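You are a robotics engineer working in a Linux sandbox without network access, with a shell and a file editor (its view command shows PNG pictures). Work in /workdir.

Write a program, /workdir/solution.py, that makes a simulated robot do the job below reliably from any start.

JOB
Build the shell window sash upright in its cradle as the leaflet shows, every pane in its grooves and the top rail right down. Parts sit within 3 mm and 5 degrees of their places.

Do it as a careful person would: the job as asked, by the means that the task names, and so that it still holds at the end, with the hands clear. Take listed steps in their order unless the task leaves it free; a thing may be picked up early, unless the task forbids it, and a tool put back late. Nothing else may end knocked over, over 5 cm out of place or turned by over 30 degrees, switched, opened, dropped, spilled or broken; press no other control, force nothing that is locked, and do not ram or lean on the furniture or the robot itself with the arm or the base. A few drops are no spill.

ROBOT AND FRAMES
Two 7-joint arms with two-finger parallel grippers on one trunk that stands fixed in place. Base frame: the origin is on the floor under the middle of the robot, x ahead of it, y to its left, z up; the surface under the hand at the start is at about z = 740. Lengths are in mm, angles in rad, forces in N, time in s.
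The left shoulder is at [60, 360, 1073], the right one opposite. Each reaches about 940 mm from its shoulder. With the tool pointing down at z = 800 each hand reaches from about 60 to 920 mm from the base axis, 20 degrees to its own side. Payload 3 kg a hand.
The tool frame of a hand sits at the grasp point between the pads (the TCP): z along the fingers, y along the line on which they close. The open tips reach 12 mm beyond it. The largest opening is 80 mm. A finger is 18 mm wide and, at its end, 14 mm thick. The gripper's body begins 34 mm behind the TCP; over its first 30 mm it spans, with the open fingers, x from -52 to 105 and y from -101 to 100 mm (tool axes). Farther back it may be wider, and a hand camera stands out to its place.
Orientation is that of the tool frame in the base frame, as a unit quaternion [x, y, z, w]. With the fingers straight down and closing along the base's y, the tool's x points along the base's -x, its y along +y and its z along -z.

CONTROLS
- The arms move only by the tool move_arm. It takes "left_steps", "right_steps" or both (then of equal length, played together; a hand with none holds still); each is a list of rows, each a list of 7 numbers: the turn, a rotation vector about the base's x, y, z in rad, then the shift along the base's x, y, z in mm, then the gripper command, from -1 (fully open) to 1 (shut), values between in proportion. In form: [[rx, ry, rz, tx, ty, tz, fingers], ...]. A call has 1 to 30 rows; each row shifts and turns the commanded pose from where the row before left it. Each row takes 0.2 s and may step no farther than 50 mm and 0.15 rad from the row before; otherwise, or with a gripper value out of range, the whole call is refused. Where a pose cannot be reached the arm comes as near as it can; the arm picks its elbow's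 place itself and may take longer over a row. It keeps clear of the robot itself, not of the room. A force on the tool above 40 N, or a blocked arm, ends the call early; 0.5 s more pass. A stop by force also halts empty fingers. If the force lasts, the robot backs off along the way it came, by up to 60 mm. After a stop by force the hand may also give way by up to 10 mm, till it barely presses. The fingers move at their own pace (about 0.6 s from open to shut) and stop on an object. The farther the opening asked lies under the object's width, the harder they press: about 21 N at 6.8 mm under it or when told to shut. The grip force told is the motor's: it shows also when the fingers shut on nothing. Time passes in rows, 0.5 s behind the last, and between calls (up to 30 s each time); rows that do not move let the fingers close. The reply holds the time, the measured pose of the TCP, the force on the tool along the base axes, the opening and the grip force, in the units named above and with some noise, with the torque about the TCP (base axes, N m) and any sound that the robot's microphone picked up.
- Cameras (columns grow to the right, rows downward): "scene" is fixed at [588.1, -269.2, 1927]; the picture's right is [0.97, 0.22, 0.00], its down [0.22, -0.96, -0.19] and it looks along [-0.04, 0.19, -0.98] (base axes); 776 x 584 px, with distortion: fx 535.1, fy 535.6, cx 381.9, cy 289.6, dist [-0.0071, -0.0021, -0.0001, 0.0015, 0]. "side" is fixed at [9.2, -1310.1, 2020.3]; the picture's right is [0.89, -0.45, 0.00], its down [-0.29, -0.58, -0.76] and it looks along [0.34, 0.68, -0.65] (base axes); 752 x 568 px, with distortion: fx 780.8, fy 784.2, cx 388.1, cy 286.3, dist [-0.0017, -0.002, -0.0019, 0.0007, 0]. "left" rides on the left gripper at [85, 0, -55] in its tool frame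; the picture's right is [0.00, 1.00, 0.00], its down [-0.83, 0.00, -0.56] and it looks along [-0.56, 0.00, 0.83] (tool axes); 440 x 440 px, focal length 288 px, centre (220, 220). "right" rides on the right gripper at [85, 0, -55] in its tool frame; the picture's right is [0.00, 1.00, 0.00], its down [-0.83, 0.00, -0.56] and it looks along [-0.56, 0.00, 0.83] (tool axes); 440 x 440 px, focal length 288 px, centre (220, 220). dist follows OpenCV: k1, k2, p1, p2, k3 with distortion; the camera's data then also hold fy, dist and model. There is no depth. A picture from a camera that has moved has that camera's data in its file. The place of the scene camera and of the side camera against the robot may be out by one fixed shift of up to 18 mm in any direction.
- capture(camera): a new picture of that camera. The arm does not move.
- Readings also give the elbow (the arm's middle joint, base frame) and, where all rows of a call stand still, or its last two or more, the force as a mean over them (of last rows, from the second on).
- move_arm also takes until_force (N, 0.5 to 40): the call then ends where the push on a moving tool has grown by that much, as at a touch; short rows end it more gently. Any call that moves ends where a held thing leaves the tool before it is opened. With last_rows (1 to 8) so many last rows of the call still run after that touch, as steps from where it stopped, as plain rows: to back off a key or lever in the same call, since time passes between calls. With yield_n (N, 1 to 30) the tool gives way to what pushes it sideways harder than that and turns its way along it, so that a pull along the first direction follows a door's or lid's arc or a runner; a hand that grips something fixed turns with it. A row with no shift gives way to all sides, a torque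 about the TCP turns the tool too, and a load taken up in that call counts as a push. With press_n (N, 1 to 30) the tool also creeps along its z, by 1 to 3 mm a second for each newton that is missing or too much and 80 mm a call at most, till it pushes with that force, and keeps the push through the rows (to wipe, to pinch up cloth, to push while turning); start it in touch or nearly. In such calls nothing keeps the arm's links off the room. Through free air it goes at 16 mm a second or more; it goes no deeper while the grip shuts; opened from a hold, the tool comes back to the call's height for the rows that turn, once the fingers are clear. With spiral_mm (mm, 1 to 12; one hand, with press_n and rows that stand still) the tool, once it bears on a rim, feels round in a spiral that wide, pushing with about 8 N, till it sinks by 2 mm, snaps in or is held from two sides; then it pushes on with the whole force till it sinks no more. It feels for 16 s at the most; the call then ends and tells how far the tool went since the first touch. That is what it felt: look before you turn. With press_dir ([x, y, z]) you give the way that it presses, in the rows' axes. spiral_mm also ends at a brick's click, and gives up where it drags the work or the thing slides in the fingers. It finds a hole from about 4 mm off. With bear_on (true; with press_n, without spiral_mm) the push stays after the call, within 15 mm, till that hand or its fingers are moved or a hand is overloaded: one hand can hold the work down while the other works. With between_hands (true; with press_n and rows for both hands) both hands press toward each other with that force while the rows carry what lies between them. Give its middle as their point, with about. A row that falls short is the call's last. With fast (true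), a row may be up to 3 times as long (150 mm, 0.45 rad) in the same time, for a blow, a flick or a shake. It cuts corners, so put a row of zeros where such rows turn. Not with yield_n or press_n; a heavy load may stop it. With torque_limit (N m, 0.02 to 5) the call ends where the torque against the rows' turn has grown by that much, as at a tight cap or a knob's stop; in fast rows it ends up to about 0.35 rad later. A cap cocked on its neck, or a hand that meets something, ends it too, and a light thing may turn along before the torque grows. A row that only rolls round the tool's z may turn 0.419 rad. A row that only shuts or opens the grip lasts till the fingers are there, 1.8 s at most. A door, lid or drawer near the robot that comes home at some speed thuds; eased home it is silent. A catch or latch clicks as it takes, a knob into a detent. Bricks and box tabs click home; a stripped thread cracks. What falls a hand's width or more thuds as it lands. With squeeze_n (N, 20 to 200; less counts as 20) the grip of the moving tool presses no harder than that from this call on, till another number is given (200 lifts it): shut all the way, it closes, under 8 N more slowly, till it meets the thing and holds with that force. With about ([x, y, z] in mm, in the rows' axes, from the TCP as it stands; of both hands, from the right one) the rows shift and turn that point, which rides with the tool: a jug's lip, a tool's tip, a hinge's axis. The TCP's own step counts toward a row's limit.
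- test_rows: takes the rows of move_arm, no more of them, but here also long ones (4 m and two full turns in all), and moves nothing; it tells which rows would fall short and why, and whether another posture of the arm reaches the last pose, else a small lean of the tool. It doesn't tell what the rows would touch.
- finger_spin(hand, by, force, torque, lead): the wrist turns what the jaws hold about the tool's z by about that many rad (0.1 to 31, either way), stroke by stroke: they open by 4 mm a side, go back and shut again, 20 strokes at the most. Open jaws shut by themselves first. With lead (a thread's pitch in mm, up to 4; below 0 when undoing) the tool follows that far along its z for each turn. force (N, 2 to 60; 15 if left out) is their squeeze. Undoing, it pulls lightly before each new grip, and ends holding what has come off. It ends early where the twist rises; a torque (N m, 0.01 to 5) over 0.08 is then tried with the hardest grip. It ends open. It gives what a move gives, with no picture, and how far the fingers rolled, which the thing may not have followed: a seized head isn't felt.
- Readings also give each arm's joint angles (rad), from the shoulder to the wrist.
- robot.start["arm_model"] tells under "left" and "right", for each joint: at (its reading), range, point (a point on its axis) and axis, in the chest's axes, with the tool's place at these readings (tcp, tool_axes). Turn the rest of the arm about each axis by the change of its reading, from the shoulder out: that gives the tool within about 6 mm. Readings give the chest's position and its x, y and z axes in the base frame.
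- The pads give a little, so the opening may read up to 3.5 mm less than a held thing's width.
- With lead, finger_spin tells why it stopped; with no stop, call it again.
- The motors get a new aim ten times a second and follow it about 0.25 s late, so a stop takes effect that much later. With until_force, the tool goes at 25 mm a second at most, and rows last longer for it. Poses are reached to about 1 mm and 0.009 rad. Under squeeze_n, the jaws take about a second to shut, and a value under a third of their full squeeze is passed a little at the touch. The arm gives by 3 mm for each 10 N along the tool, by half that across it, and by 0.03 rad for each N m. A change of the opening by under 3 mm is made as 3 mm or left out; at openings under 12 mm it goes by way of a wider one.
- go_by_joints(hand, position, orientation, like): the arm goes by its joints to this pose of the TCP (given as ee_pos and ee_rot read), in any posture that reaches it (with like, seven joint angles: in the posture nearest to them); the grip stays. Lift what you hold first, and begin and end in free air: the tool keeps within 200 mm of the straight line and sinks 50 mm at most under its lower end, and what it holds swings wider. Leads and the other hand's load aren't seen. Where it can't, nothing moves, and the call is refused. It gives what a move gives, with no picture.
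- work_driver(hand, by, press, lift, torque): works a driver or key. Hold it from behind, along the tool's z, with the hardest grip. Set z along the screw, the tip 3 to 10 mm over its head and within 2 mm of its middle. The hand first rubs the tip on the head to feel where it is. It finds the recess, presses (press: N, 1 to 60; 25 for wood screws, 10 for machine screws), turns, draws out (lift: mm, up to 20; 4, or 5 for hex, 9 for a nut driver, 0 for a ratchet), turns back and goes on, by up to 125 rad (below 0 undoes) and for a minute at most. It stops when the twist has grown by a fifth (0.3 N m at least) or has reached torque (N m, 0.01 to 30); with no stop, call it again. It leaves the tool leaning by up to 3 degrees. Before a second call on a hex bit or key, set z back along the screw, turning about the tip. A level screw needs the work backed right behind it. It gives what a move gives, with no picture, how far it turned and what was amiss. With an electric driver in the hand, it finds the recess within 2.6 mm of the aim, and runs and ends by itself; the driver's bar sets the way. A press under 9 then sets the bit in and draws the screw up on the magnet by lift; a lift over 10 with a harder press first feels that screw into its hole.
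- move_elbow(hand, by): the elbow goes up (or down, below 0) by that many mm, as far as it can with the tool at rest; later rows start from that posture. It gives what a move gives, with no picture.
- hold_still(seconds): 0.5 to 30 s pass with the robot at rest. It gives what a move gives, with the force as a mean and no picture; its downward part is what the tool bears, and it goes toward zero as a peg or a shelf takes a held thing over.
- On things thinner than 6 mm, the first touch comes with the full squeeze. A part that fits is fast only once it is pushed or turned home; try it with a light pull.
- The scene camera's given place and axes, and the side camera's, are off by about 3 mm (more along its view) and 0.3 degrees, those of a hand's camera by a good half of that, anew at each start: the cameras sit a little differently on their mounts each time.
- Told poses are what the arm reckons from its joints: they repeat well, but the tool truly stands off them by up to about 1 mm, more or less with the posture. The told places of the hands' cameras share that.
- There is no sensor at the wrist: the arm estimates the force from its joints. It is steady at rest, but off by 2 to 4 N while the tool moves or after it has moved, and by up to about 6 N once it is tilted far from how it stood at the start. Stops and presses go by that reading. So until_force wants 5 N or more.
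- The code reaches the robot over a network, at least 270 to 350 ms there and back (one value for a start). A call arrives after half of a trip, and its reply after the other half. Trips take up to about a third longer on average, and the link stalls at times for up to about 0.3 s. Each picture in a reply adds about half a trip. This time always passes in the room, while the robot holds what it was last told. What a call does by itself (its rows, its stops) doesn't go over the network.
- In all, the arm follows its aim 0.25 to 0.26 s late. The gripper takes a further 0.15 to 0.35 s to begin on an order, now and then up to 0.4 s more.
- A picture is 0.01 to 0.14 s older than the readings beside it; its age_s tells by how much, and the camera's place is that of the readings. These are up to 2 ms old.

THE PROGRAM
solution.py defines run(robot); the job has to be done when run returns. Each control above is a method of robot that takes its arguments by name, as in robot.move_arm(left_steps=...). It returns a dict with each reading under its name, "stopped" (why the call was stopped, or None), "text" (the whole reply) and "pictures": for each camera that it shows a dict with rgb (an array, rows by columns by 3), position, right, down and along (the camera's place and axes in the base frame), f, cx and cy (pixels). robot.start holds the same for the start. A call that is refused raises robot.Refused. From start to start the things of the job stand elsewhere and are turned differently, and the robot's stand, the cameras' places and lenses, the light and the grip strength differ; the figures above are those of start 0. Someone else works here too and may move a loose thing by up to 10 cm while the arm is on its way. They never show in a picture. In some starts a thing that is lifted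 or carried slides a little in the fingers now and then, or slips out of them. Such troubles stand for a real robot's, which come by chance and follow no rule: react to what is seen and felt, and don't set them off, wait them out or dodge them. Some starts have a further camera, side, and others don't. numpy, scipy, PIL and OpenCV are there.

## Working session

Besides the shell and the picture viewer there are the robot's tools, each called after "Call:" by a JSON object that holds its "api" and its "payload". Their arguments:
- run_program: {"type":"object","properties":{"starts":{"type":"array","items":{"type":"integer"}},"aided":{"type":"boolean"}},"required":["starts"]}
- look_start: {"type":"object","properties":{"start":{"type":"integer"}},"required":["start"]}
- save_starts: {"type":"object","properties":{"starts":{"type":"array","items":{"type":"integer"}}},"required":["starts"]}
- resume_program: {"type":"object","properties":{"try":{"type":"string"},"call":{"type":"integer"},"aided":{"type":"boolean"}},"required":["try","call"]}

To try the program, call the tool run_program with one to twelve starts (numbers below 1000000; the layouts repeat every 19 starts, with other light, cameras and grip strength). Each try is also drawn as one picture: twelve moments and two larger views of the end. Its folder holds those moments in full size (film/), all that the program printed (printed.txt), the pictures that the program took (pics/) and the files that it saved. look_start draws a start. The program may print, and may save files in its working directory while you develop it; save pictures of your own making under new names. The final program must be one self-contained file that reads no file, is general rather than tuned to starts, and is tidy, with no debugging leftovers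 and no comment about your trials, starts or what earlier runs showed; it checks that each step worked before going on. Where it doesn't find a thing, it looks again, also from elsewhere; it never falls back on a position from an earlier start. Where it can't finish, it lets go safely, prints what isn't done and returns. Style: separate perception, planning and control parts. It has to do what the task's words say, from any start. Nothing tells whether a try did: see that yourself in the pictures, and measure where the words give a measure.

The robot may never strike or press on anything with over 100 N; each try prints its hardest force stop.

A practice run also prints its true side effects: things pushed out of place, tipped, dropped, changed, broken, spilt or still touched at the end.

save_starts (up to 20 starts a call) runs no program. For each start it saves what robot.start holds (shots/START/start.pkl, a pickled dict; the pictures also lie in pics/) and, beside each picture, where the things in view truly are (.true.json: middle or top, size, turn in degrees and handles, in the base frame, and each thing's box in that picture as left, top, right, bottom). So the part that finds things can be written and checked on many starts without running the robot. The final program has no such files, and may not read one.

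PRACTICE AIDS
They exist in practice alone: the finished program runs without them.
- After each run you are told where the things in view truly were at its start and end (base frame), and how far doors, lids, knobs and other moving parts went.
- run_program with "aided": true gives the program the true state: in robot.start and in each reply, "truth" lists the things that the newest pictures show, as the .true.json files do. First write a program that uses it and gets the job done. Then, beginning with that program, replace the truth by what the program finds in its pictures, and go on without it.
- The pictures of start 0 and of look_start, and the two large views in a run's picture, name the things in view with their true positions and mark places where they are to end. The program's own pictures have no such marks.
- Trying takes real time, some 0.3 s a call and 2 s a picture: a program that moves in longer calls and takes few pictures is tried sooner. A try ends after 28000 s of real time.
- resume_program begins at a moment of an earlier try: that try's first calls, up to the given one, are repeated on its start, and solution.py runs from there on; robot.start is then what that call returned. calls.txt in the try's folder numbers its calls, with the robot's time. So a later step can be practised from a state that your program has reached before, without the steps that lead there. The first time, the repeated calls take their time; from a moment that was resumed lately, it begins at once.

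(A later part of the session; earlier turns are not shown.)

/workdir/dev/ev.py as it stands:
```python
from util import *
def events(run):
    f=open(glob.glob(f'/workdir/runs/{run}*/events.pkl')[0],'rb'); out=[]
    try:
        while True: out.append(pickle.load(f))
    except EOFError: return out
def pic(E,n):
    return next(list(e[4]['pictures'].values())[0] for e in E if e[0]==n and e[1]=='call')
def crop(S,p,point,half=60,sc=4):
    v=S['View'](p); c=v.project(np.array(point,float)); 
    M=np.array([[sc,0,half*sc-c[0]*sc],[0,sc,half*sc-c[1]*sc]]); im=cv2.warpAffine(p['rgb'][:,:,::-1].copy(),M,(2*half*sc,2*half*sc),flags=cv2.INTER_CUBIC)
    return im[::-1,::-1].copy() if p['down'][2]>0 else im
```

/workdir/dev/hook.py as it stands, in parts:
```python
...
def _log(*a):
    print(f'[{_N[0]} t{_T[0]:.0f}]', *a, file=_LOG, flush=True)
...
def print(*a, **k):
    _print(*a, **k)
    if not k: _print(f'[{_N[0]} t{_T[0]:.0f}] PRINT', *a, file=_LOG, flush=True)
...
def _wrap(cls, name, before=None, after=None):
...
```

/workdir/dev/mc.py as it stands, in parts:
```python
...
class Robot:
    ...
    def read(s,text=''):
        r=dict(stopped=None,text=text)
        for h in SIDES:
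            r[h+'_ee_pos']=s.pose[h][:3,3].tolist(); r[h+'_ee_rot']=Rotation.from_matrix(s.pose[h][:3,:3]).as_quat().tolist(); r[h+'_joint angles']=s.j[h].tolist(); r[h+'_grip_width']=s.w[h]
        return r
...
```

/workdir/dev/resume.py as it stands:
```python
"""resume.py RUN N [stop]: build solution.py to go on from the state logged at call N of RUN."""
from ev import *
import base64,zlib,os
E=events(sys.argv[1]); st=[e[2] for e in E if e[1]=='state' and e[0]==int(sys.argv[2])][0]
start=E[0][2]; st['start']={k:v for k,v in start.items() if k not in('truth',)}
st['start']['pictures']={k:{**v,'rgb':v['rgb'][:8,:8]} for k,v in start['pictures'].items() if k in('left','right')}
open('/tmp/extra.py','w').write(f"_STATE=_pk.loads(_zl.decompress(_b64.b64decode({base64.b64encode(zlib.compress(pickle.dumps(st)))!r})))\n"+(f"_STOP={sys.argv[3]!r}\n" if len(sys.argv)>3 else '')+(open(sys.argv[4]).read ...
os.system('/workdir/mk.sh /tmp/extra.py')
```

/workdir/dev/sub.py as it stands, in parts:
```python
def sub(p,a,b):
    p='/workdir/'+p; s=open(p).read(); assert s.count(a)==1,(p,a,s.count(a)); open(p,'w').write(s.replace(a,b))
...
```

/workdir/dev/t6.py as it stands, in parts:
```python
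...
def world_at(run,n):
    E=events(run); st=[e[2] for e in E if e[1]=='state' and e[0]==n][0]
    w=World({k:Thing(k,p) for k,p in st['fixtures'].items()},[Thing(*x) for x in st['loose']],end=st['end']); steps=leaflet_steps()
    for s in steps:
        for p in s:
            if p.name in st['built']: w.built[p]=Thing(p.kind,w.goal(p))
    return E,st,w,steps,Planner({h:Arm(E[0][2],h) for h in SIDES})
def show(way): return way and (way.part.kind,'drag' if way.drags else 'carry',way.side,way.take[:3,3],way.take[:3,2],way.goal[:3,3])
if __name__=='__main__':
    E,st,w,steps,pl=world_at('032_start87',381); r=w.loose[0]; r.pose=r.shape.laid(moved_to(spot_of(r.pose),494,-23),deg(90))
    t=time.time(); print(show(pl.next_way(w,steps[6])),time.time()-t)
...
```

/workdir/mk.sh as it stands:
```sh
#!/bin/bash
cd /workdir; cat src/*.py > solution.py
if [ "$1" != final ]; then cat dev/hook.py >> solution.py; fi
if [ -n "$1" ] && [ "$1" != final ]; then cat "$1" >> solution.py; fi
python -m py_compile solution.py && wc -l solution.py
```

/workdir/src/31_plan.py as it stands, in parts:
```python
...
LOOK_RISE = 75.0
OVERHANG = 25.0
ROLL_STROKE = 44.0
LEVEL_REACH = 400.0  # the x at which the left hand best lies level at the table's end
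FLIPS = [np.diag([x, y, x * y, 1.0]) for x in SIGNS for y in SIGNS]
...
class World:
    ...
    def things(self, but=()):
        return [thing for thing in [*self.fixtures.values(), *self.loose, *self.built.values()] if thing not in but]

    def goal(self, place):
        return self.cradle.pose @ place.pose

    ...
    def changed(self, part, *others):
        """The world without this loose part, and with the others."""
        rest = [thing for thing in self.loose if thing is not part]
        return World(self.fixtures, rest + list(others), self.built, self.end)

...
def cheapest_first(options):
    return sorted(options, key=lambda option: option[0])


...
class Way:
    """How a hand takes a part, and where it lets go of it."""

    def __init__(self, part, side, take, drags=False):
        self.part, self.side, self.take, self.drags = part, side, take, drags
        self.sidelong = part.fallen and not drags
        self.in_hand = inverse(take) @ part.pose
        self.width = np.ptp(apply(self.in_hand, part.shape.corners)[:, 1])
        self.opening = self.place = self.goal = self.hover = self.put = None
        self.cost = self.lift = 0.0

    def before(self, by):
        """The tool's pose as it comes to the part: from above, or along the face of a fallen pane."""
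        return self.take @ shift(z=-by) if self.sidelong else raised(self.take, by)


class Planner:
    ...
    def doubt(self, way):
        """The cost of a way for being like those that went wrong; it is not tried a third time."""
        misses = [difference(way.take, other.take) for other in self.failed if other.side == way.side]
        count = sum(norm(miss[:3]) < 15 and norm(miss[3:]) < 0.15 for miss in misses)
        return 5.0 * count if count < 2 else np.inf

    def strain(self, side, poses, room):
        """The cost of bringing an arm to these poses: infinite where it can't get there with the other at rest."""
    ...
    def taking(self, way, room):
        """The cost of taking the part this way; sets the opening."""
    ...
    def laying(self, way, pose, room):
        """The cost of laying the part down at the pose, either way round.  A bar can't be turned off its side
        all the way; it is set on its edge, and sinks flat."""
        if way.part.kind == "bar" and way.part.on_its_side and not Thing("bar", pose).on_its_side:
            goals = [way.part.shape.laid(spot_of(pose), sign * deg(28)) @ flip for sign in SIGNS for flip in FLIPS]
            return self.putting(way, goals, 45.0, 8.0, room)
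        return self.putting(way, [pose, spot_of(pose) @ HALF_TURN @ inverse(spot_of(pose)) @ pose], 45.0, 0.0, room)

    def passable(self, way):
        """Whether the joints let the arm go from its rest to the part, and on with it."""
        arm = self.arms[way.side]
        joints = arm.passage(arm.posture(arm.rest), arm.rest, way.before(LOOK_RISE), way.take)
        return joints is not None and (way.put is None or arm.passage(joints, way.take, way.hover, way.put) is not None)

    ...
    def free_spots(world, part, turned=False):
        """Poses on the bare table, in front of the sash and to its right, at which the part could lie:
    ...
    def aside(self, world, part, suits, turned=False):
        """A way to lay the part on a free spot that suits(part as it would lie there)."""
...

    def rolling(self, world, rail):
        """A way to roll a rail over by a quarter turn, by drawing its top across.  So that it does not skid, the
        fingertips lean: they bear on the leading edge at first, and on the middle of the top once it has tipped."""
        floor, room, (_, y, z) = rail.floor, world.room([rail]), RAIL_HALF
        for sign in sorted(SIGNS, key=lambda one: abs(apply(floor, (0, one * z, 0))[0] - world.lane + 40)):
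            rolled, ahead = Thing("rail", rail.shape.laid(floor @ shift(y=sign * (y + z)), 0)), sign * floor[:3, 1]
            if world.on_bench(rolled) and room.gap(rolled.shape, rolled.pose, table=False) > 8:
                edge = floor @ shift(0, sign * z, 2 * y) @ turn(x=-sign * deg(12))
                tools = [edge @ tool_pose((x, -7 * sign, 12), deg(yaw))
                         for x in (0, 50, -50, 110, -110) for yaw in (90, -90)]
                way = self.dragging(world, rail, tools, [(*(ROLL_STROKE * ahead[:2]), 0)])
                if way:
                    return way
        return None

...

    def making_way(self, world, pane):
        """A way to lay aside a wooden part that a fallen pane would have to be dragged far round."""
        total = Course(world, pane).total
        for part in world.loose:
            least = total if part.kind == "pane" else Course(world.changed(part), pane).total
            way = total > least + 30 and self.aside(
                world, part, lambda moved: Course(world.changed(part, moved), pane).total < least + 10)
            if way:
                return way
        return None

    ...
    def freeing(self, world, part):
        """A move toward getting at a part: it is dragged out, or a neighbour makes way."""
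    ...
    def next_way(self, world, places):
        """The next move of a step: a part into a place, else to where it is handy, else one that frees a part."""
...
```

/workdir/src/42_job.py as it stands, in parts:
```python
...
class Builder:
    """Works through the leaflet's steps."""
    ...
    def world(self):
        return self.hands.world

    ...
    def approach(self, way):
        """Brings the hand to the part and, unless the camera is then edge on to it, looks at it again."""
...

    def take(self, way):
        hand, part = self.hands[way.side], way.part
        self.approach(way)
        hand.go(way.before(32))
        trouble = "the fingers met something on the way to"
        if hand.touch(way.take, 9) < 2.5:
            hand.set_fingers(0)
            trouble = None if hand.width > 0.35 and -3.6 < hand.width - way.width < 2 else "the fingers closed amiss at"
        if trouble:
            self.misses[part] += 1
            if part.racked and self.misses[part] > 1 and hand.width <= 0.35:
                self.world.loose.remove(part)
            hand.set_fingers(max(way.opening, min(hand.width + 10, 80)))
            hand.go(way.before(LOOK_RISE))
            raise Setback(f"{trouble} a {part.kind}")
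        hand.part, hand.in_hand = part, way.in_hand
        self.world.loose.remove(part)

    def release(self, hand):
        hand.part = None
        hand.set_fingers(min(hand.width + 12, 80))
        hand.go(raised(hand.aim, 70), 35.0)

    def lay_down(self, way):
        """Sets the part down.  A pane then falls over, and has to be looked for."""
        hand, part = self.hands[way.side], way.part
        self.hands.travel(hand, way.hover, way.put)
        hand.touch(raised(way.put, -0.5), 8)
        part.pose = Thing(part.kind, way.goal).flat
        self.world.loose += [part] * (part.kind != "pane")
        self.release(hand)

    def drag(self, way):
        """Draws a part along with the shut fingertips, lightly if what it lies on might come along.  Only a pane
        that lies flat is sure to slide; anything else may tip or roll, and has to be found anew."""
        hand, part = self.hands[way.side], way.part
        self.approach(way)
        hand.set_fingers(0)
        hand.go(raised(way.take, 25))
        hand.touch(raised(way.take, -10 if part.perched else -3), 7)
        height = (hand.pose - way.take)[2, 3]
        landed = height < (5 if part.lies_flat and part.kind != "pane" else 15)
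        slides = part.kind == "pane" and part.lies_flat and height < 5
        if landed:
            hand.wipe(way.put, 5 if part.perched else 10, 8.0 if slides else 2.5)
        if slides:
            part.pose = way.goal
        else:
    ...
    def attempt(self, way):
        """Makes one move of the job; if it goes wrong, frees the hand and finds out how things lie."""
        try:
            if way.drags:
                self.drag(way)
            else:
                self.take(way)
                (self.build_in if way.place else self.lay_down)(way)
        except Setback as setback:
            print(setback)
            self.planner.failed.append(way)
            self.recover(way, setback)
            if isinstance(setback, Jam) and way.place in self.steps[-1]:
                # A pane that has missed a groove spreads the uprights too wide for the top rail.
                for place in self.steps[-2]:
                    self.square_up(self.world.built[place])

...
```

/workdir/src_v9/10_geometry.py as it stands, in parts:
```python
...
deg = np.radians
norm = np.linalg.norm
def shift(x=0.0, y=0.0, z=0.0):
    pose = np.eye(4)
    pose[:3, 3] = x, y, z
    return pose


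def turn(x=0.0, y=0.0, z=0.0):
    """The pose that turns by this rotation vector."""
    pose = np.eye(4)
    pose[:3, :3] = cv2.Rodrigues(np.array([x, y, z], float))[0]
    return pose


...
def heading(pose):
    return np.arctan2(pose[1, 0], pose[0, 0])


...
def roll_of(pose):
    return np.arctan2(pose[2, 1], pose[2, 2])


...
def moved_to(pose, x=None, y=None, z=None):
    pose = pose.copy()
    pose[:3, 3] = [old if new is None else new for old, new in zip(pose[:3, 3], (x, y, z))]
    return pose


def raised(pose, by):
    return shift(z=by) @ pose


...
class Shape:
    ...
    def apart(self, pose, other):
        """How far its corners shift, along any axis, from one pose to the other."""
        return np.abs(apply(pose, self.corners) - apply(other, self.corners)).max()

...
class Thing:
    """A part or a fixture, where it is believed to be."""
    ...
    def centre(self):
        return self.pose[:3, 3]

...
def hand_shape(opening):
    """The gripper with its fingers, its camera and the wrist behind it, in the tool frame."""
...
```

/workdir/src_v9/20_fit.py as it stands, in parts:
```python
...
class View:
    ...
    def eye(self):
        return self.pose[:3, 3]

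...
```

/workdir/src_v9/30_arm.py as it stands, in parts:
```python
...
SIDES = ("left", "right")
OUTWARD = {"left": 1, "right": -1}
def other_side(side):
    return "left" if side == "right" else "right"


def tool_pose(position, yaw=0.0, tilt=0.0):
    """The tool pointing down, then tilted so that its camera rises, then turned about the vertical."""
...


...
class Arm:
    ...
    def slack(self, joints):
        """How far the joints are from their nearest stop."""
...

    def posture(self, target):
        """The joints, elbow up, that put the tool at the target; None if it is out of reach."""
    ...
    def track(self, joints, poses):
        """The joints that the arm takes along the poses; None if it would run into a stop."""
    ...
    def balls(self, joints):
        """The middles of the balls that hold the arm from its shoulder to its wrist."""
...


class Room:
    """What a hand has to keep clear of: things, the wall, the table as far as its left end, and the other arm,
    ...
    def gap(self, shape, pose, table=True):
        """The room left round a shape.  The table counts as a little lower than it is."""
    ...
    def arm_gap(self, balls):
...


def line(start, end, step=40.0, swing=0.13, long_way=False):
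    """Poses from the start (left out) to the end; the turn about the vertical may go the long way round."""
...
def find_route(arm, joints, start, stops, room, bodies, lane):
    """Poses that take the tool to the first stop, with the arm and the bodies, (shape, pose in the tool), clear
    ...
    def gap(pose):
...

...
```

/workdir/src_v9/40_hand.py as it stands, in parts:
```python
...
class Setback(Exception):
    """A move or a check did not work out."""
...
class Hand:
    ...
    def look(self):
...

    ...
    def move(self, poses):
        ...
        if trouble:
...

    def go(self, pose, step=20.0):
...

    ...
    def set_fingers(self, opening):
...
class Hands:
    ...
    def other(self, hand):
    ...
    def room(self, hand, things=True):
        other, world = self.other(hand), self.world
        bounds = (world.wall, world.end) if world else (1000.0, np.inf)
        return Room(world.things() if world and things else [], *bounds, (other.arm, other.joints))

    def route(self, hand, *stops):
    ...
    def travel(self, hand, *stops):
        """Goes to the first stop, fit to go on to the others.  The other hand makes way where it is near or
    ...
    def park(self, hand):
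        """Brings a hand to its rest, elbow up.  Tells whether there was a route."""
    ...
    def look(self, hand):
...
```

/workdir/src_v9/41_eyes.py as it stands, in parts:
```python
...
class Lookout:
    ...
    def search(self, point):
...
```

```bash
cd /workdir/dev; cat > t10.py <<'EOF'
from t6 import *
E,st,w,steps,pl=world_at('044_start143',64)
for x in (400,450,500,550,600):
  for z in (1020,1060,1100):
    out=[]
    for near in SIDES:
        P={s: shift(x,0,z)@turn(x=-OUTWARD[s]*deg(45))@turn(z=0 if s==near else np.pi)@tool_pose((-60,0,2.5)) for s in SIDES}
        J={s:pl.arms[s].posture(P[s]) for s in SIDES}; B={s:pl.arms[s].posture(P[s]@shift(z=-75)) for s in SIDES}
        if any(j is None for j in [*J.values(),*B.values()]): out.append(f'{near}: none {[k for k,j in J.items() if j is None]}'); continue
        r=Room([],np.inf,-np.inf,(pl.arms['left'],J['left']))
        out.append(f"{near}: slack {[round(min(pl.arms[s].slack(J[s]),pl.arms[s].slack(B[s])),2) for s in SIDES]} gap {r.gap(hand_shape(52),P['right']):.0f} arm {r.arm_gap(pl.arms['right'].balls(J['right'])):.0f} j5 {[round(J[s][5],2) for s in SIDES]}")
    print(x,z,' | '.join(out))
print(pl.arms['left'].low,pl.arms['left'].high)
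EOF
python t10.py
```

```text
400 1020 left: slack [np.float64(0.15), np.float64(0.09)] gap 23 arm 54 j5 [np.float64(0.49), np.float64(0.66)] | right: slack [np.float64(0.09), np.float64(0.15)] gap 22 arm 76 j5 [np.float64(0.66), np.float64(0.49)]
400 1060 left: slack [np.float64(0.2), np.float64(0.21)] gap 22 arm 51 j5 [np.float64(0.54), np.float64(0.7)] | right: slack [np.float64(0.21), np.float64(0.2)] gap 23 arm 90 j5 [np.float64(0.7), np.float64(0.54)]
400 1100 left: slack [np.float64(0.26), np.float64(0.32)] gap 22 arm 50 j5 [np.float64(0.6), np.float64(0.75)] | right: slack [np.float64(0.32), np.float64(0.26)] gap 23 arm 103 j5 [np.float64(0.75), np.float64(0.6)]
450 1020 left: slack [np.float64(0.28), np.float64(0.1)] gap 23 arm 54 j5 [np.float64(0.57), np.float64(0.71)] | right: slack [np.float64(0.1), np.float64(0.28)] gap 23 arm 72 j5 [np.float64(0.71), np.float64(0.57)]
450 1060 left: slack [np.float64(0.32), np.float64(0.2)] gap 23 arm 51 j5 [np.float64(0.61), np.float64(0.76)] | right: slack [np.float64(0.2), np.float64(0.32)] gap 23 arm 83 j5 [np.float64(0.76), np.float64(0.61)]
450 1100 left: slack [np.float64(0.38), np.float64(0.3)] gap 22 arm 50 j5 [np.float64(0.67), np.float64(0.81)] | right: slack [np.float64(0.3), np.float64(0.38)] gap 23 arm 95 j5 [np.float64(0.81), np.float64(0.67)]
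500 1020 left: slack [np.float64(0.42), np.float64(0.12)] gap 23 arm 53 j5 [np.float64(0.63), np.float64(0.77)] | right: slack [np.float64(0.12), np.float64(0.42)] gap 23 arm 69 j5 [np.float64(0.77), np.float64(0.64)]
500 1060 left: slack [np.float64(0.45), np.float64(0.21)] gap 23 arm 51 j5 [np.float64(0.68), np.float64(0.81)] | right: slack [np.float64(0.21), np.float64(0.45)] gap 22 arm 79 j5 [np.float64(0.81), np.float64(0.68)]
500 1100 left: slack [np.float64(0.51), np.float64(0.29)] gap 23 arm 50 j5 [np.float64(0.73), np.float64(0.86)] | right: slack [np.float64(0.29), np.float64(0.51)] gap 23 arm 89 j5 [np.float64(0.86), np.float64(0.73)]
550 1020 left: slack [np.float64(0.56), np.float64(0.15)] gap 23 arm 52 j5 [np.float64(0.69), np.float64(0.82)] | right: slack [np.float64(0.15), np.float64(0.56)] gap 23 arm 68 j5 [np.float64(0.82), np.float64(0.69)]
550 1060 left: slack [np.float64(0.59), np.float64(0.23)] gap 23 arm 51 j5 [np.float64(0.74), np.float64(0.87)] | right: slack [np.float64(0.23), np.float64(0.6)] gap 23 arm 77 j5 [np.float64(0.87), np.float64(0.74)]
550 1100 left: slack [np.float64(0.65), np.float64(0.3)] gap 23 arm 50 j5 [np.float64(0.79), np.float64(0.92)] | right: slack [np.float64(0.3), np.float64(0.65)] gap 23 arm 86 j5 [np.float64(0.92), np.float64(0.79)]
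600 1020 left: slack [np.float64(0.71), np.float64(0.19)] gap 23 arm 52 j5 [np.float64(0.75), np.float64(0.88)] | right: slack [np.float64(0.19), np.float64(0.71)] gap 23 arm 68 j5 [np.float64(0.88), np.float64(0.75)]
600 1060 left: slack [np.float64(0.75), np.float64(0.26)] gap 23 arm 50 j5 [np.float64(0.79), np.float64(0.93)] | right: slack [np.float64(0.26), np.float64(0.75)] gap 23 arm 76 j5 [np.float64(0.93), np.float64(0.79)]
600 1100 left: slack [np.float64(0.8), np.float64(0.33)] gap 23 arm 50 j5 [np.float64(0.84), np.float64(0.98)] | right: slack [np.float64(0.33), np.float64(0.8)] gap 23 arm 85 j5 [np.float64(0.98), np.float64(0.84)]
[-2.9 -1.7 -2.9  0.5 -2.9 -0.6 -3.6] [2.9 1.7 2.9 3.  2.9 3.1 2.1]
```

```bash
cd /workdir/dev; cat sub.py; cat > e.py <<'EOF'
from sub import *
P='/workdir/src/31_plan.py'
s=open(P).read()
a=s.index('    def rolling(self, world, rail):'); b=s.index('    def making_way(self')
s=s[:a]+'''    def handing_over(self, world, rail):
        """A way to turn a rail by a quarter turn: one hand holds it out, leaning, and the other takes it
        by its other two faces and lays it down."""
        room, rest, options = world.room(), world.room([rail]), []
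        grip = tool_pose((-70, 0, 2.5))
        for side, end, near in itertools.product(SIDES, (0, np.pi), SIDES):
            held = {one: shift(*MEETING) @ turn(x=-OUTWARD[one] * np.pi / 4) @ turn(z=np.pi * (one != near))
                    for one in SIDES}
            way = Way(rail, side, moved_to(rail.floor, *rail.centre) @ turn(z=end) @ grip)
            way.hover = way.put = held[side] @ grip
            taker = other_side(side)
            way.onward = onward = Way(Thing("rail", held[taker]), taker, held[taker] @ grip)
            onward.sidelong = True
            way.cost = (self.doubt(way) + self.taking(way, room) + self.strain(side, [way.put], rest)
                        + self.taking(onward, rest))
            if way.cost < np.inf and self.passable(way):
                options.append((way.cost, way))
        spots = list(itertools.islice(self.free_spots(world, rail, turned=True), 20)) if options else []
        for pose, (_, way) in itertools.product(spots, cheapest_first(options)):
            if self.laying(way.onward, pose, rest) < np.inf and self.passable(way.onward):
                way.goal = pose
                return way
        return None

    def righting(self, world, rail):
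        """A move toward getting a rail off its side: it is handed over, or else brought to where it can be."""
        return (self.handing_over(world, rail)
                or self.aside(world, rail, lambda moved: self.handing_over(world.changed(rail, moved), moved))
                or self.freeing(world, rail))

'''+s[b:]
s=s.replace('ROLL_STROKE = 44.0\n','MEETING = (530.0, 0.0, 1100.0)  # where one hand passes a rail to the other\n')
open(P,'w').write(s)
sub('src/31_plan.py','''    """How a hand takes a part, and where it lets go of it."""''','''    """How a hand takes a part, and where it lets go of it; the other hand may take it onward from there."""''')
sub('src/31_plan.py','self.opening = self.place = self.goal = self.hover = self.put = None','self.opening = self.place = self.goal = self.hover = self.put = self.onward = None')
sub('src/31_plan.py','''from above, or along the face of a fallen pane."""''','''from above, or else along the fingers."""''')
sub('src/42_job.py','''    def take(self, way):
        hand, part = self.hands[way.side], way.part
        self.approach(way)
        hand.go(way.before(32))
''','''    def grasp(self, way):
        """Closes in on the part and grips it."""
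        hand, part = self.hands[way.side], way.part
        hand.go(way.before(32))
''')
sub('src/42_job.py','''        hand.part, hand.in_hand = part, way.in_hand
        self.world.loose.remove(part)

    def release(self, hand):
        hand.part = None
        hand.set_fingers(min(hand.width + 12, 80))
        hand.go(raised(hand.aim, 70), 35.0)
''','''        hand.part, hand.in_hand = part, way.in_hand

    def take(self, way):
        self.approach(way)
        self.grasp(way)
        self.world.loose.remove(way.part)

    def release(self, hand):
        hand.part = None
        hand.set_fingers(min(hand.width + 12, 80))
        hand.go(raised(hand.aim, 70), 35.0)

    def hold_out(self, way):
        """Holds the part out till the other hand has gripped it."""
        giver, onward = self.hands[way.side], way.onward
        taker = self.hands.other(giver)
        self.hands.park(taker)
        self.hands.travel(giver, way.put)
        taker.opening = onward.opening
        poses = self.hands.route(taker, onward.before(LOOK_RISE), onward.take)
        if poses is None:
            raise Setback(f"no clear route for the {taker.side} hand")
        taker.move(poses)
        self.grasp(onward)

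    def stand_back(self, giver):
        """Leaves the part to the other hand."""
        giver.part = None
        giver.set_fingers(giver.width + 26)
        giver.go(giver.aim @ shift(z=-LOOK_RISE))
        self.hands.park(giver)
''')
sub('src/42_job.py','''                self.take(way)
                (self.build_in''','''                self.take(way)
                if way.onward:
                    self.hold_out(way)
                    giver, way = self.hands[way.side], way.onward
                    self.stand_back(giver)
                (self.build_in''')
sub('src/40_hand.py','''        return Room(world.things() if world and things else [], *bounds, (other.arm, other.joints))''',
'''        load = [Thing(other.part.kind, other.pose @ other.in_hand)] if other.part else []
        return Room(world.things() + load if world and things else [], *bounds, (other.arm, other.joints))''')
EOF
python e.py; cat > t10.py <<'EOF'
from t6 import *
def states(run):
    return [e[0] for e in events(run) if e[1]=='state']
for run in ('044_start143','032_start87','034_start87'):
  ns=states(run)
  for n in (ns[2:4]+ns[-14::4] if '143' in run else ns[-2:]):
    E,st,w,steps,pl=world_at(run,n)
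    for r in [p for p in w.loose if p.kind=='rail' and p.on_its_side]:
        t=time.time(); way=pl.righting(w,r); print(run,n,len(w.built),r.centre,round(np.degrees(heading(r.pose))),show(way),way and way.onward and (way.cost,way.onward.put[:3,3],way.onward.opening),round(time.time()-t,1))
        if way and way.onward:
            g,o=pl.arms[way.side],pl.arms[way.onward.side]
            rest=w.changed(r)
            room=Room(rest.things(),w.wall,w.end,(o,o.posture(o.rest)))
            p=find_route(g,g.posture(way.take),way.take,[way.put],room,[(hand_shape(28),np.eye(4)),(r.shape,way.in_hand)],w.lane)
            jg=g.track(g.posture(way.take),p)[-1]
            room=Room(rest.things()+[Thing('rail',way.put@way.in_hand)],w.wall,w.end,(g,jg)); on=way.onward
            q=find_route(o,o.posture(o.rest),o.rest,[on.before(75),on.take],room,[(hand_shape(80),np.eye(4))],w.lane)
            jo=o.track(o.posture(o.rest),q+line(q[-1],on.take))[-1]
            print('   same rail?',r.shape.apart(way.put@way.in_hand@turn(x=np.pi/2),on.part.pose),'gap',Room([],np.inf,-np.inf,(g,jg)).gap(hand_shape(52),on.take),Room([],np.inf,-np.inf,(g,jg)).arm_gap(o.balls(jo)))
            room=Room(rest.things()+[on.part],w.wall,w.end,(o,jo)); back=way.put@shift(z=-75)
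            k=find_route(g,g.track(jg,line(way.put,back))[-1],back,[g.rest],room,[(hand_shape(54),np.eye(4))],w.lane)
            room=Room(rest.things(),w.wall,w.end,(g,g.posture(g.rest)))
            l=find_route(o,jo,on.take,[on.hover,on.put],room,[(hand_shape(28),np.eye(4)),(r.shape,on.in_hand)],w.lane)
            print('   routes',[x and len(x) for x in (p,q,k,l)])
EOF
python t10.py
```

```text
def sub(p,a,b):
    p='/workdir/'+p; s=open(p).read(); assert s.count(a)==1,(p,a,s.count(a)); open(p,'w').write(s.replace(a,b))
def between(p,a,b,new):
    p='/workdir/'+p; s=open(p).read(); i=s.index(a); j=s.index(b,i) if b else len(s); open(p,'w').write(s[:i]+new+s[j:])
044_start143 40 1 [702.6 -61.9 753. ] 94 ('rail', 'drag', 'left', array([702.6, -61.9, 778.2]), array([ 0.,  0., -1.]), array([739.4, -25.2, 753. ])) None 11.0
044_start143 55 1 [739.7 -26.6 753. ] 94 ('rail', 'carry', 'left', array([734.6,  43.2, 755.5]), array([ 0.,  0., -1.]), array([457. , -65.2, 754. ])) (np.float64(0.75), array([ 457. , -135.2,  756.5]), 52) 0.2
   same rail? 19.798989873223718 gap 33.99999596646205 54.27241268843747
   routes [25, 32, 15, 20]
044_start143 413 18 [456.  -66.8 753. ] 90 ('rail', 'carry', 'left', array([456.3,   3.2, 755.5]), array([ 0.,  0., -1.]), array([ 422. , -100.2,  754. ])) (0.0, array([ 422. , -170.2,  756.5]), 52) 0.2
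   same rail? 19.79898987322349 gap 34.001922328185515 54.27281999550961
   routes [30, 32, 15, 20]
044_start143 469 18 [455.9 -75.6 753. ] 92 ('rail', 'carry', 'left', array([453.3,  -5.7, 755.5]), array([ 0.,  0., -1.]), array([ 422. , -100.2,  754. ])) (0.0, array([ 422. , -170.2,  756.5]), 52) 0.2
   same rail? 19.79898987322349 gap 34.00213032229556 54.27287082034303
   routes [29, 32, 15, 20]
044_start143 525 18 [457.8 -79.5 753. ] 98 ('rail', 'carry', 'left', array([448.4, -10.2, 755.5]), array([ 0.,  0., -1.]), array([ 422. , -100.2,  754. ])) (0.0, array([ 422. , -170.2,  756.5]), 52) 0.2
   same rail? 19.79898987322349 gap 34.00171631310957 54.2726989137562
   routes [29, 32, 15, 20]
044_start143 581 18 [459.6 -91.  753. ] 93 ('rail', 'carry', 'left', array([456.1, -21.1, 755.5]), array([ 0.,  0., -1.]), array([ 422. , -100.2,  754. ])) (0.0, array([ 422. , -170.2,  756.5]), 52) 0.2
   same rail? 19.79898987322349 gap 34.00204109894878 54.272806667827865
   routes [29, 32, 15, 20]
034_start87 559 18 [388.8 -30.9 753. ] 83 ('rail', 'carry', 'left', array([397.8,  38.6, 755.5]), array([ 0.,  0., -1.]), array([373.1, -51.2, 754. ])) (0.0, array([ 373.1, -121.2,  756.5]), 52) 0.2
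   same rail? 19.79898987322349 gap 34.00178102091422 54.24378241649397
   routes [31, 32, 15, 26]
034_start87 573 18 [434.4 -35.5 753. ] 89 ('rail', 'carry', 'left', array([435.3,  34.5, 755.5]), array([ 0.,  0., -1.]), array([373.1, -51.2, 754. ])) (0.0, array([ 373.1, -121.2,  756.5]), 52) 0.2
   same rail? 19.79898987322349 gap 34.00192534184964 54.24382406856543
   routes [30, 32, 15, 26]
```

```bash
cd /workdir/dev; cat > /tmp/x.py <<'EOF'
def _rail_truth():
    near = [x for x in (_TRUTH[0] or []) if 'rail' in x['name'] and x['centre'][0] < 600]
    return near and {k: v for k, v in near[0].items() if k not in ('name', 'box', 'size')}
def _b(self):
    rail = min((p for p in self.world.loose if p.kind == 'rail'), key=lambda p: norm(p.centre[:2] - (457, -65)))
    way = self.planner.righting(self.world, rail)
    self.attempt(way)
    _log('believed', [(p.centre, p.on_its_side) for p in self.world.loose if p.kind == 'rail'])
    self.lookout.search(way.goal[:3, 3])
    _log('RESULT', [(p.centre, p.on_its_side) for p in self.world.loose if p.kind == 'rail'], _rail_truth())
    raise _Done
Builder.build = _b
_wrap(Builder, 'stand_back', lambda s, g: _log('forces', [(h.side, h.readings[h.side + '_ft_force'], h.width, (h.pose - h.aim)[:3, 3]) for h in s.hands], s.hands.other(g).look() and ''))
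EOF
python resume.py 044_start143 64 NOSTOP /tmp/x.py
```

```text
2552 solution.py
```

Call:
{"api": "resume_program", "payload": {"try": "044_start143", "call": 64, "aided": true}}

```text
start 143: the program ran to its end; ended at 247 s after 24 calls; force stops 0; side effects: none; picture: runs/051_start143/film.png
truly, at the start (base frame, mm): sash rail middle [522.0, -65.0, 754.0], turned -76.0 degrees; sash rail middle [740.0, -56.0, 754.0], turned -84.0 degrees; sash stile middle [415.0, -345.0, 753.0], turned -81.0 degrees; sash mullion middle [685.0, -411.0, 748.0], turned -88.0 degrees; sash mullion middle [744.0, -415.0, 748.0], turned -92.0 degrees; sash mullion middle [899.0, -354.0, 748.0], turned -5.0 degrees; sash stile middle [559.0, -412.0, 753.0], turned -105.0 degrees; shell pane middle [659.0, 310.0, 779.0], turned -90.0 degrees; shell pane middle [659.0, 222.0, 779.0], turned -90.0 degrees; shell pane middle [715.0, 310.0, 779.0], turned -90.0 degrees; shell pane middle [715.0, 222.0, 779.0], turned -90.0 degrees; shell pane middle [771.0, 310.0, 779.0], turned -90.0 degrees; shell pane middle [771.0, 222.0, 779.0], turned -90.0 degrees; shell pane middle [827.0, 311.0, 779.0], turned -90.0 degrees; shell pane middle [827.0, 223.0, 779.0], turned -90.0 degrees; short bar middle [745.0, -261.0, 747.0], turned -175.0 degrees
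truly, at the end (base frame, mm): sash rail middle [633.0, -100.0, 769.0], turned -90.0 degrees; sash rail middle [457.0, -66.0, 754.0], turned -90.0 degrees; sash stile middle [415.0, -345.0, 753.0], turned -81.0 degrees; sash mullion middle [685.0, -411.0, 748.0], turned -88.0 degrees; sash mullion middle [744.0, -415.0, 748.0], turned -92.0 degrees; sash mullion middle [899.0, -354.0, 748.0], turned -5.0 degrees; sash stile middle [559.0, -412.0, 753.0], turned -105.0 degrees; shell pane middle [659.0, 310.0, 779.0], turned -90.0 degrees; shell pane middle [659.0, 222.0, 779.0], turned -90.0 degrees; shell pane middle [715.0, 310.0, 779.0], turned -90.0 degrees; shell pane middle [715.0, 222.0, 779.0], turned -90.0 degrees; shell pane middle [771.0, 310.0, 779.0], turned -90.0 degrees; shell pane middle [771.0, 222.0, 779.0], turned -90.0 degrees; shell pane middle [827.0, 311.0, 779.0], turned -90.0 degrees; shell pane middle [827.0, 223.0, 779.0], turned -90.0 degrees; short bar middle [745.0, -261.0, 747.0], turned -175.0 degrees
```

```bash
cd /workdir; grep -v 'stock' runs/051_start143/log.txt | cut -c1-300 | head -40
```

```text
[64 t0]  fit camera_mount sash v1 0.00/0.00/0.00/0 [0. 0. 0.] [0. 0. 0.] 
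[64 t0]  fit camera_mount sash v1 0.00/0.00/0.00/0 [0. 0. 0.] [0. 0. 0.] 
[64 t0] == aside rail to [457.  -65.2 754. ] left from [457.  -65.2 753. ] tilt 0 cost 0.0 lift 0.0 open 54 cpu 1 wall 3
[68 t196]  fit find_again rail v1 1.00/0.92/0.85/300 [-0.3 -0.8  0.5] [-0.  -0.  -0.2]  truth-fit [ 0.3 -1.  -0.5]
[70 t200]  feel 9 [-0.5  0.1 -1.9] [ 0.3 -0.1  0. ] F [1.0, 0.7, 1.6]
[71 t202]  fingers 28.1 31.1
[76 t220]  feel 9 [0.1 0.4 0.6] [ 0.  -0.   0.1] F [0.4, -3.1, 2.2]
[77 t222]  fingers 25.8 31.6
[78 t222] forces [('left', [0.8, 0.5, -1.3], 28.1, array([-0.3,  0. , -1.3])), ('right', [0.4, -3.0, 2.2], 25.8, array([0.2, 0.1, 0.4]))] 
[84 t239] move_arm {'until_force': 8} stopped in row 12 (right hand): the force on the tool changed by as much as was asked; the commanded pose now 
[84 t239]  feel 8 [0.1 0.1 1.4] [ 0.1 -0.1  0.2] F [-0.5, -0.2, 2.8]
[86 t242] believed [(array([457. , -65.2, 754. ]), np.False_)]
[88 t246]  fit check_rack sash v1 1.00/0.93/0.72/35 [-1.8 -0.3 -0.1] [ 0.  -0.  -0.1] 
[88 t246] RESULT [(array([456.1, -66.3, 754. ]), np.False_)] {'centre': [457.0, -66.0, 754.0], 'yaw': -90.0, 'tilt': 0, 'foot_top_z': [740.0, 768.0]}
[88 t246] end wall 150
```

View /workdir/runs/051_start143/film.png

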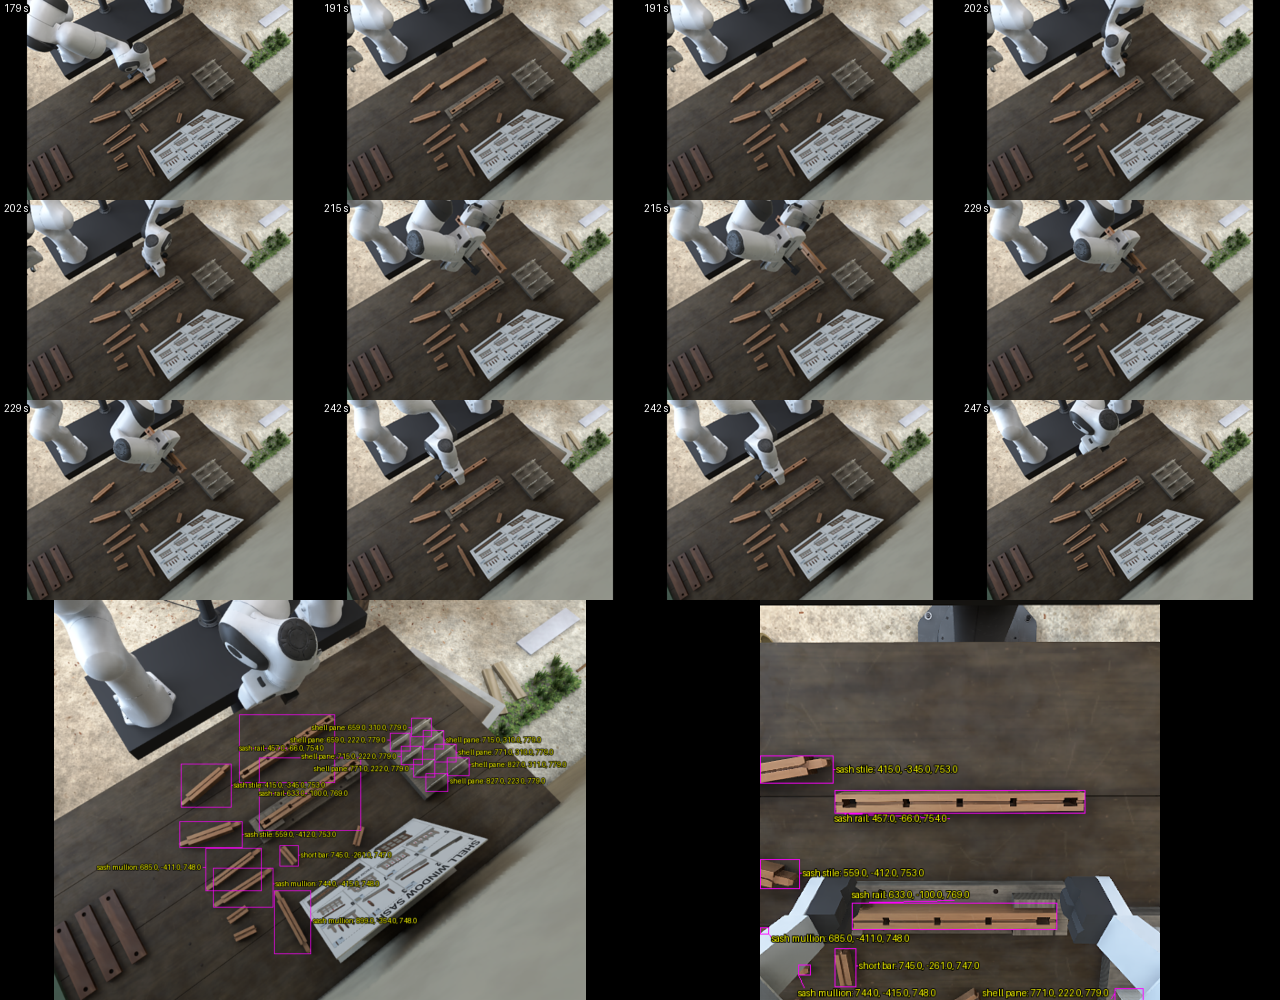

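```bash
cd /workdir/dev; cp -r ../src ../src_v10; grep '==\|PRINT' ../runs/044_start136/log.txt | cut -c1-200 | sed -n 12,30p; python resume.py 044_start136 247 "upper pane"
```

```text
[162 t446] == lower pane 1 left from [496.4 423.7 779. ] tilt 0 cost 17.5 lift 70.0 open 26 cpu 64 wall 1173
[177 t485] == lower pane 2 left from [503.9 334.9 779. ] tilt 0 cost 17.5 lift 70.0 open 26 cpu 66 wall 1278
[192 t522] == lower pane 3 left from [551.3 428.6 779. ] tilt 0 cost 17.5 lift 70.0 open 26 cpu 68 wall 1392
[206 t559] == lower pane 4 left from [559.6 340.  779. ] tilt 0 cost 17.5 lift 70.0 open 26 cpu 71 wall 1508
[220 t596] == short bar 1 right from [424.6 -56.  747. ] tilt 0 cost 13.5 lift 53.0 open 46 cpu 73 wall 1615
[235 t635] == short bar 2 left from [814.5 344.7 747. ] tilt 0 cost 13.3 lift 53.0 open 46 cpu 75 wall 1717
[243 t658] PRINT the bar slipped out of the left hand
[247 t667] == aside bar to [442.8  50.9 747. ] left from [733.1  16.1 747. ] tilt 10 cost 8.1 lift 0.0 open 80 cpu 76 wall 1778
[256 t691] == short bar 2 right from [442.8  50.9 747. ] tilt 0 cost 13.3 lift 53.0 open 46 cpu 77 wall 1831
[271 t728] == aside bar to [442.8  50.9 747. ] left from [739.2 206.2 747. ] tilt 10 cost 4.6 lift 0.0 open 46 cpu 79 wall 1922
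[279 t754] PRINT the bar slipped out of the left hand
[314 t829] == drag bar to [658.9 183.2 747. ] left from [622.2 146.5 762.7] tilt 46 cost 0.0 lift 0.0 open 30 cpu 137 wall 2132
[365 t981] == drag bar to [668.3 122.7 750. ] left from [631.5 159.5 762.9] tilt 25 cost 0.0 lift 0.0 open 30 cpu 188 wall 2429
[368 t1022] PRINT a bar was not where it had been
[407 t1113] == drag bar to [668.1 125.  750. ] left from [631.4 161.7 763.6] tilt 45 cost 0.0 lift 0.0 open 30 cpu 250 wall 2711
[450 t1251] == drag bar to [691.7 253.3 750. ] left from [740.5 271.1 750. ] tilt 15 cost 0.0 lift 0.0 open 30 cpu 367 wall 3080
[464 t1313] == drag bar to [684.2 161.6 750. ] left from [632.2 161.6 752.7] tilt 35 cost 0.0 lift 0.0 open 30 cpu 423 wall 3251
[508 t1446] == drag bar to [667.2 123.  750. ] left from [630.5 159.8 762.6] tilt 35 cost 0.0 lift 0.0 open 30 cpu 498 wall 3599
[538 t1554] == drag bar to [670.8 119.2 750. ] left from [634. 156. 750.] tilt 37 cost 0.0 lift 0.0 open 30 cpu 562 wall 3869
2539 solution.py
```

```bash
cd /workdir/dev; grep '==\|PRINT\|force on the tool passed' ../runs/044_start136/log.txt | cut -c1-170 | sed -n 31,70p; cat > t11.py <<'EOF'
from t6 import *
for n in (314,450,464):
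    E,st,w,steps,pl=world_at('044_start136',n)
    empty=[p for p in steps[4] if p not in w.built]
    print(n,[(p.centre,round(np.degrees(heading(p.pose))),round(np.degrees(roll_of(p.pose))),round(np.degrees(np.arcsin(p.pose[2,0])))) for p in w.loose if p.kind=='bar'],len(empty),w.cradle.centre)
    t=time.time(); way=pl.next_way(w,empty); print('  ',show(way),way and way.place and way.place.name,round(time.time()-t,1))
EOF
python t11.py
```

```text
[538 t1554] == drag bar to [670.8 119.2 750. ] left from [634. 156. 750.] tilt 37 cost 0.0 lift 0.0 open 30 cpu 562 wall 3869
[556 t1635] == aside bar to [442.8  50.9 750.9] left from [673.1 119.3 750. ] tilt 30 cost 13.6 lift 0.0 open 80 cpu 563 wall 4015
[568 t1672] == short bar 3 right from [442.8  50.9 747. ] tilt 0 cost 13.3 lift 53.0 open 46 cpu 564 wall 4065
[585 t1716] == drag bar to [664.3 244.7 750. ] left from [713.2 262.5 750. ] tilt 35 cost 0.0 lift 0.0 open 30 cpu 621 wall 4200
[599 t1780] == drag bar to [667.3 203.9 750. ] left from [685.1 252.8 750. ] tilt 19 cost 0.0 lift 0.0 open 30 cpu 677 wall 4334
[613 t1845] == drag bar to [667.6 153.9 750. ] left from [667.6 205.9 750. ] tilt 25 cost 0.0 lift 0.0 open 30 cpu 728 wall 4476
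[627 t1919] == drag bar to [667.3 116.2 750. ] left from [667.3 168.2 750. ] tilt 25 cost 0.0 lift 0.0 open 30 cpu 784 wall 4646
[644 t2006] == drag bar to [666.9  77.2 750. ] left from [666.9 129.2 750. ] tilt 25 cost 0.0 lift 0.0 open 30 cpu 831 wall 4866
[658 t2075] == drag bar to [666.5  37.9 750. ] right from [666.5  89.9 750. ] tilt 25 cost 0.0 lift 0.0 open 30 cpu 876 wall 5043
[676 t2164] == drag bar to [666.4 104.1 750. ] left from [666.4  52.1 750. ] tilt 25 cost 0.0 lift 0.0 open 30 cpu 917 wall 5250
[694 t2260] == drag bar to [665.9  39.  750. ] right from [665.9  91.  750. ] tilt 25 cost 0.0 lift 0.0 open 30 cpu 964 wall 5408
[711 t2345] == drag bar to [665.2 106.1 750. ] left from [665.2  54.1 750. ] tilt 25 cost 0.0 lift 0.0 open 30 cpu 1011 wall 5570
[729 t2439] == drag bar to [665.6  42.5 750. ] right from [665.6  94.5 750. ] tilt 25 cost 0.0 lift 0.0 open 30 cpu 1059 wall 5737
[748 t2535] == drag bar to [665.3 107.6 750. ] left from [665.3  55.6 750. ] tilt 25 cost 0.0 lift 0.0 open 30 cpu 1107 wall 5912
[766 t2632] == drag bar to [664.4  42.9 750. ] right from [664.4  94.9 750. ] tilt 25 cost 0.0 lift 0.0 open 30 cpu 1160 wall 6109
[785 t2732] PRINT Giving up: there were too many setbacks at the short bar 4
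[788 t2753] PRINT Not done: short bar 4, upper pane 1, upper pane 2, upper pane 3, upper pane 4, top rail
314 [(array([740.8, 270.9, 750. ]), 172, 90, 0), (array([622.2, 146.5, 762.7]), 82, -1, 1)] 2 [582.8  50.9 740. ]
   ('bar', 'carry', 'left', array([740.8, 270.9, 755.5]), array([-0.2,  0. , -1. ]), array([442.8,  50.9, 750. ])) None 28.8
450 [(array([740.5, 271.1, 750. ]), 172, 90, 0), (array([632.3, 161.1, 752.5]), 92, 92, 4)] 2 [582.8  50.9 740. ]
   ('bar', 'carry', 'left', array([740.5, 271.1, 755.5]), array([-0.2,  0. , -1. ]), array([442.8,  50.9, 750. ])) None 28.2
464 [(array([632.2, 161.6, 752.7]), 92, 92, 3), (array([713.8, 261.7, 750. ]), 171, 90, 0)] 2 [582.8  50.9 740. ]
   ('bar', 'carry', 'left', array([713.8, 261.7, 755.5]), array([-0.2,  0. , -1. ]), array([442.8,  50.9, 750. ])) None 31.6
```

```bash
cd /workdir/dev; python resume.py 044_start136 314 "upper pane"
```

```text
2539 solution.py
```

Call:
{"api": "resume_program", "payload": {"try": "044_start136", "call": 314}}

```text
start 136: the program ran to its end; ended at 1781 s after 330 calls; force stops 1, the hardest at 40 N; side effects: none; picture: runs/052_start136/film.png
truly, at the start (base frame, mm): sash rail middle [498.0, 57.0, 754.0], turned -94.0 degrees; sash rail middle [656.0, 88.0, 754.0], turned -85.0 degrees; sash stile middle [369.0, -212.0, 753.0], turned 20.0 degrees; sash mullion middle [598.0, -268.0, 748.0], turned 80.0 degrees; sash mullion middle [720.0, -215.0, 748.0], turned -92.0 degrees; sash mullion middle [844.0, -282.0, 748.0], turned 77.0 degrees; sash stile middle [437.0, -414.0, 753.0], turned -131.0 degrees; shell pane middle [496.0, 422.0, 779.0], turned -85.0 degrees; shell pane middle [505.0, 335.0, 779.0], turned -85.0 degrees; shell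 pane middle [552.0, 427.0, 779.0], turned -85.0 degrees; shell pane middle [560.0, 340.0, 779.0], turned -85.0 degrees; shell pane middle [608.0, 433.0, 779.0], turned -85.0 degrees; shell pane middle [616.0, 345.0, 779.0], turned -85.0 degrees; shell pane middle [663.0, 438.0, 779.0], turned -85.0 degrees; shell pane middle [672.0, 350.0, 779.0], turned -85.0 degrees; short bar middle [735.0, 14.0, 747.0], turned 67.0 degrees
truly, at the end (base frame, mm): sash rail middle [583.0, 50.0, 769.0], turned -90.0 degrees; sash rail middle [338.0, 16.0, 754.0], turned -90.0 degrees; sash stile middle [583.0, 207.0, 849.0], turned 95.0 degrees; sash mullion middle [583.0, 126.0, 849.0], turned -11.0 degrees; sash mullion middle [583.0, -26.0, 849.0], turned 178.0 degrees; sash mullion middle [583.0, 50.0, 849.0], turned -11.0 degrees; sash stile middle [583.0, -107.0, 849.0], turned 88.0 degrees; shell pane middle [582.0, 164.0, 812.0], turned -90.0 degrees; shell pane middle [583.0, 88.0, 812.0], turned -90.0 degrees; shell pane middle [583.0, 12.0, 812.0], turned -90.0 degrees; shell pane middle [582.0, -64.0, 812.0], turned -90.0 degrees; shell pane middle [606.0, 433.0, 779.0], turned -85.0 degrees; shell pane middle [615.0, 345.0, 779.0], turned -85.0 degrees; shell pane middle [662.0, 438.0, 779.0], turned -85.0 degrees; shell pane middle [670.0, 350.0, 779.0], turned -85.0 degrees; short bar middle [582.0, 88.0, 849.0], turned 90.0 degrees
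the bar slipped out of the left hand
the fingers closed amiss at a bar
a bar was not where it had been
the fingers closed amiss at a bar
a bar was not where it had been
```

```bash
cd /workdir; grep '==\|PRINT\|force on the tool passed\|height\|Trace\|Error' runs/052_start136/log.txt | grep -v height_by | cut -c1-200 | head -50
```

```text
[314 t0] == aside bar to [442.8  50.9 750. ] left from [740.8 270.9 750. ] tilt 10 cost 2.7 lift 0.0 open 40 cpu 41 wall 2214
[325 t889] == aside bar to [442.8  50.9 750.9] left from [442.8  50.9 750. ] tilt 30 cost 11.3 lift 2.0 open 80 cpu 44 wall 2349
[332 t916] PRINT the bar slipped out of the left hand
[370 t998] == short bar 3 left from [453.   69.8 747. ] tilt 0 cost 14.0 lift 53.0 open 46 cpu 58 wall 2602
[390 t1055]  height short bar 3 0.5
[390 t1055] == drag bar to [659.3 183.6 747. ] left from [622.5 146.8 763.5] tilt 35 cost 0.0 lift 0.0 open 30 cpu 78 wall 2829
[438 t1188] == aside bar to [442.8  50.9 750.9] left from [630.1 153.7 763.8] tilt 30 cost 19.5 lift 0.0 open 80 cpu 91 wall 3091
[448 t1215] PRINT the fingers closed amiss at a bar
[451 t1225] == drag bar to [665.9 118.6 750. ] left from [629.2 155.4 762.7] tilt 35 cost 0.0 lift 0.0 open 30 cpu 108 wall 3172
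[454 t1253] PRINT a bar was not where it had been
[494 t1348] == aside bar to [442.8  50.9 750.9] left from [630.  154.  764.6] tilt 30 cost 23.9 lift 0.0 open 80 cpu 122 wall 3413
[504 t1374] PRINT the fingers closed amiss at a bar
[507 t1384] == drag bar to [666.5 186.8 750. ] left from [629.7 150.  762.8] tilt 35 cost 0.0 lift 0.0 open 30 cpu 136 wall 3513
[514 t1416] move_arm {'press_n': 10, 'press_dir': [0, 0, -1]} stopped in row 10 (left hand): the force on the tool passed its limit at 40 N (the readings are from after the
[551 t1497] == drag bar to [666.7 115.6 750. ] left from [629.9 152.4 764.1] tilt 35 cost 0.0 lift 0.0 open 30 cpu 158 wall 3798
[556 t1527] PRINT a bar was not where it had been
[599 t1637] == drag bar to [667.  116.8 750. ] left from [630.2 153.6 764.5] tilt 45 cost 0.0 lift 0.0 open 30 cpu 185 wall 4140
[608 t1669] == drag bar to [673.3 174.2 747. ] left from [636.5 137.4 747. ] tilt 37 cost 0.0 lift 0.0 open 30 cpu 198 wall 4227
[620 t1714] == aside bar to [442.8  50.9 747. ] left from [672.4 171.2 747. ] tilt 30 cost 11.5 lift 0.0 open 80 cpu 199 wall 4339
[630 t1742] == short bar 4 left from [442.8  50.9 747. ] tilt 0 cost 13.3 lift 53.0 open 46 cpu 200 wall 4426
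[644 t1781]  height short bar 4 -0.8
[644 t1781] == upper pane 1 left from [604.6 434.7 779. ] tilt 0 cost 0.0 lift 0.0 open 26 cpu 204 wall 4572
```

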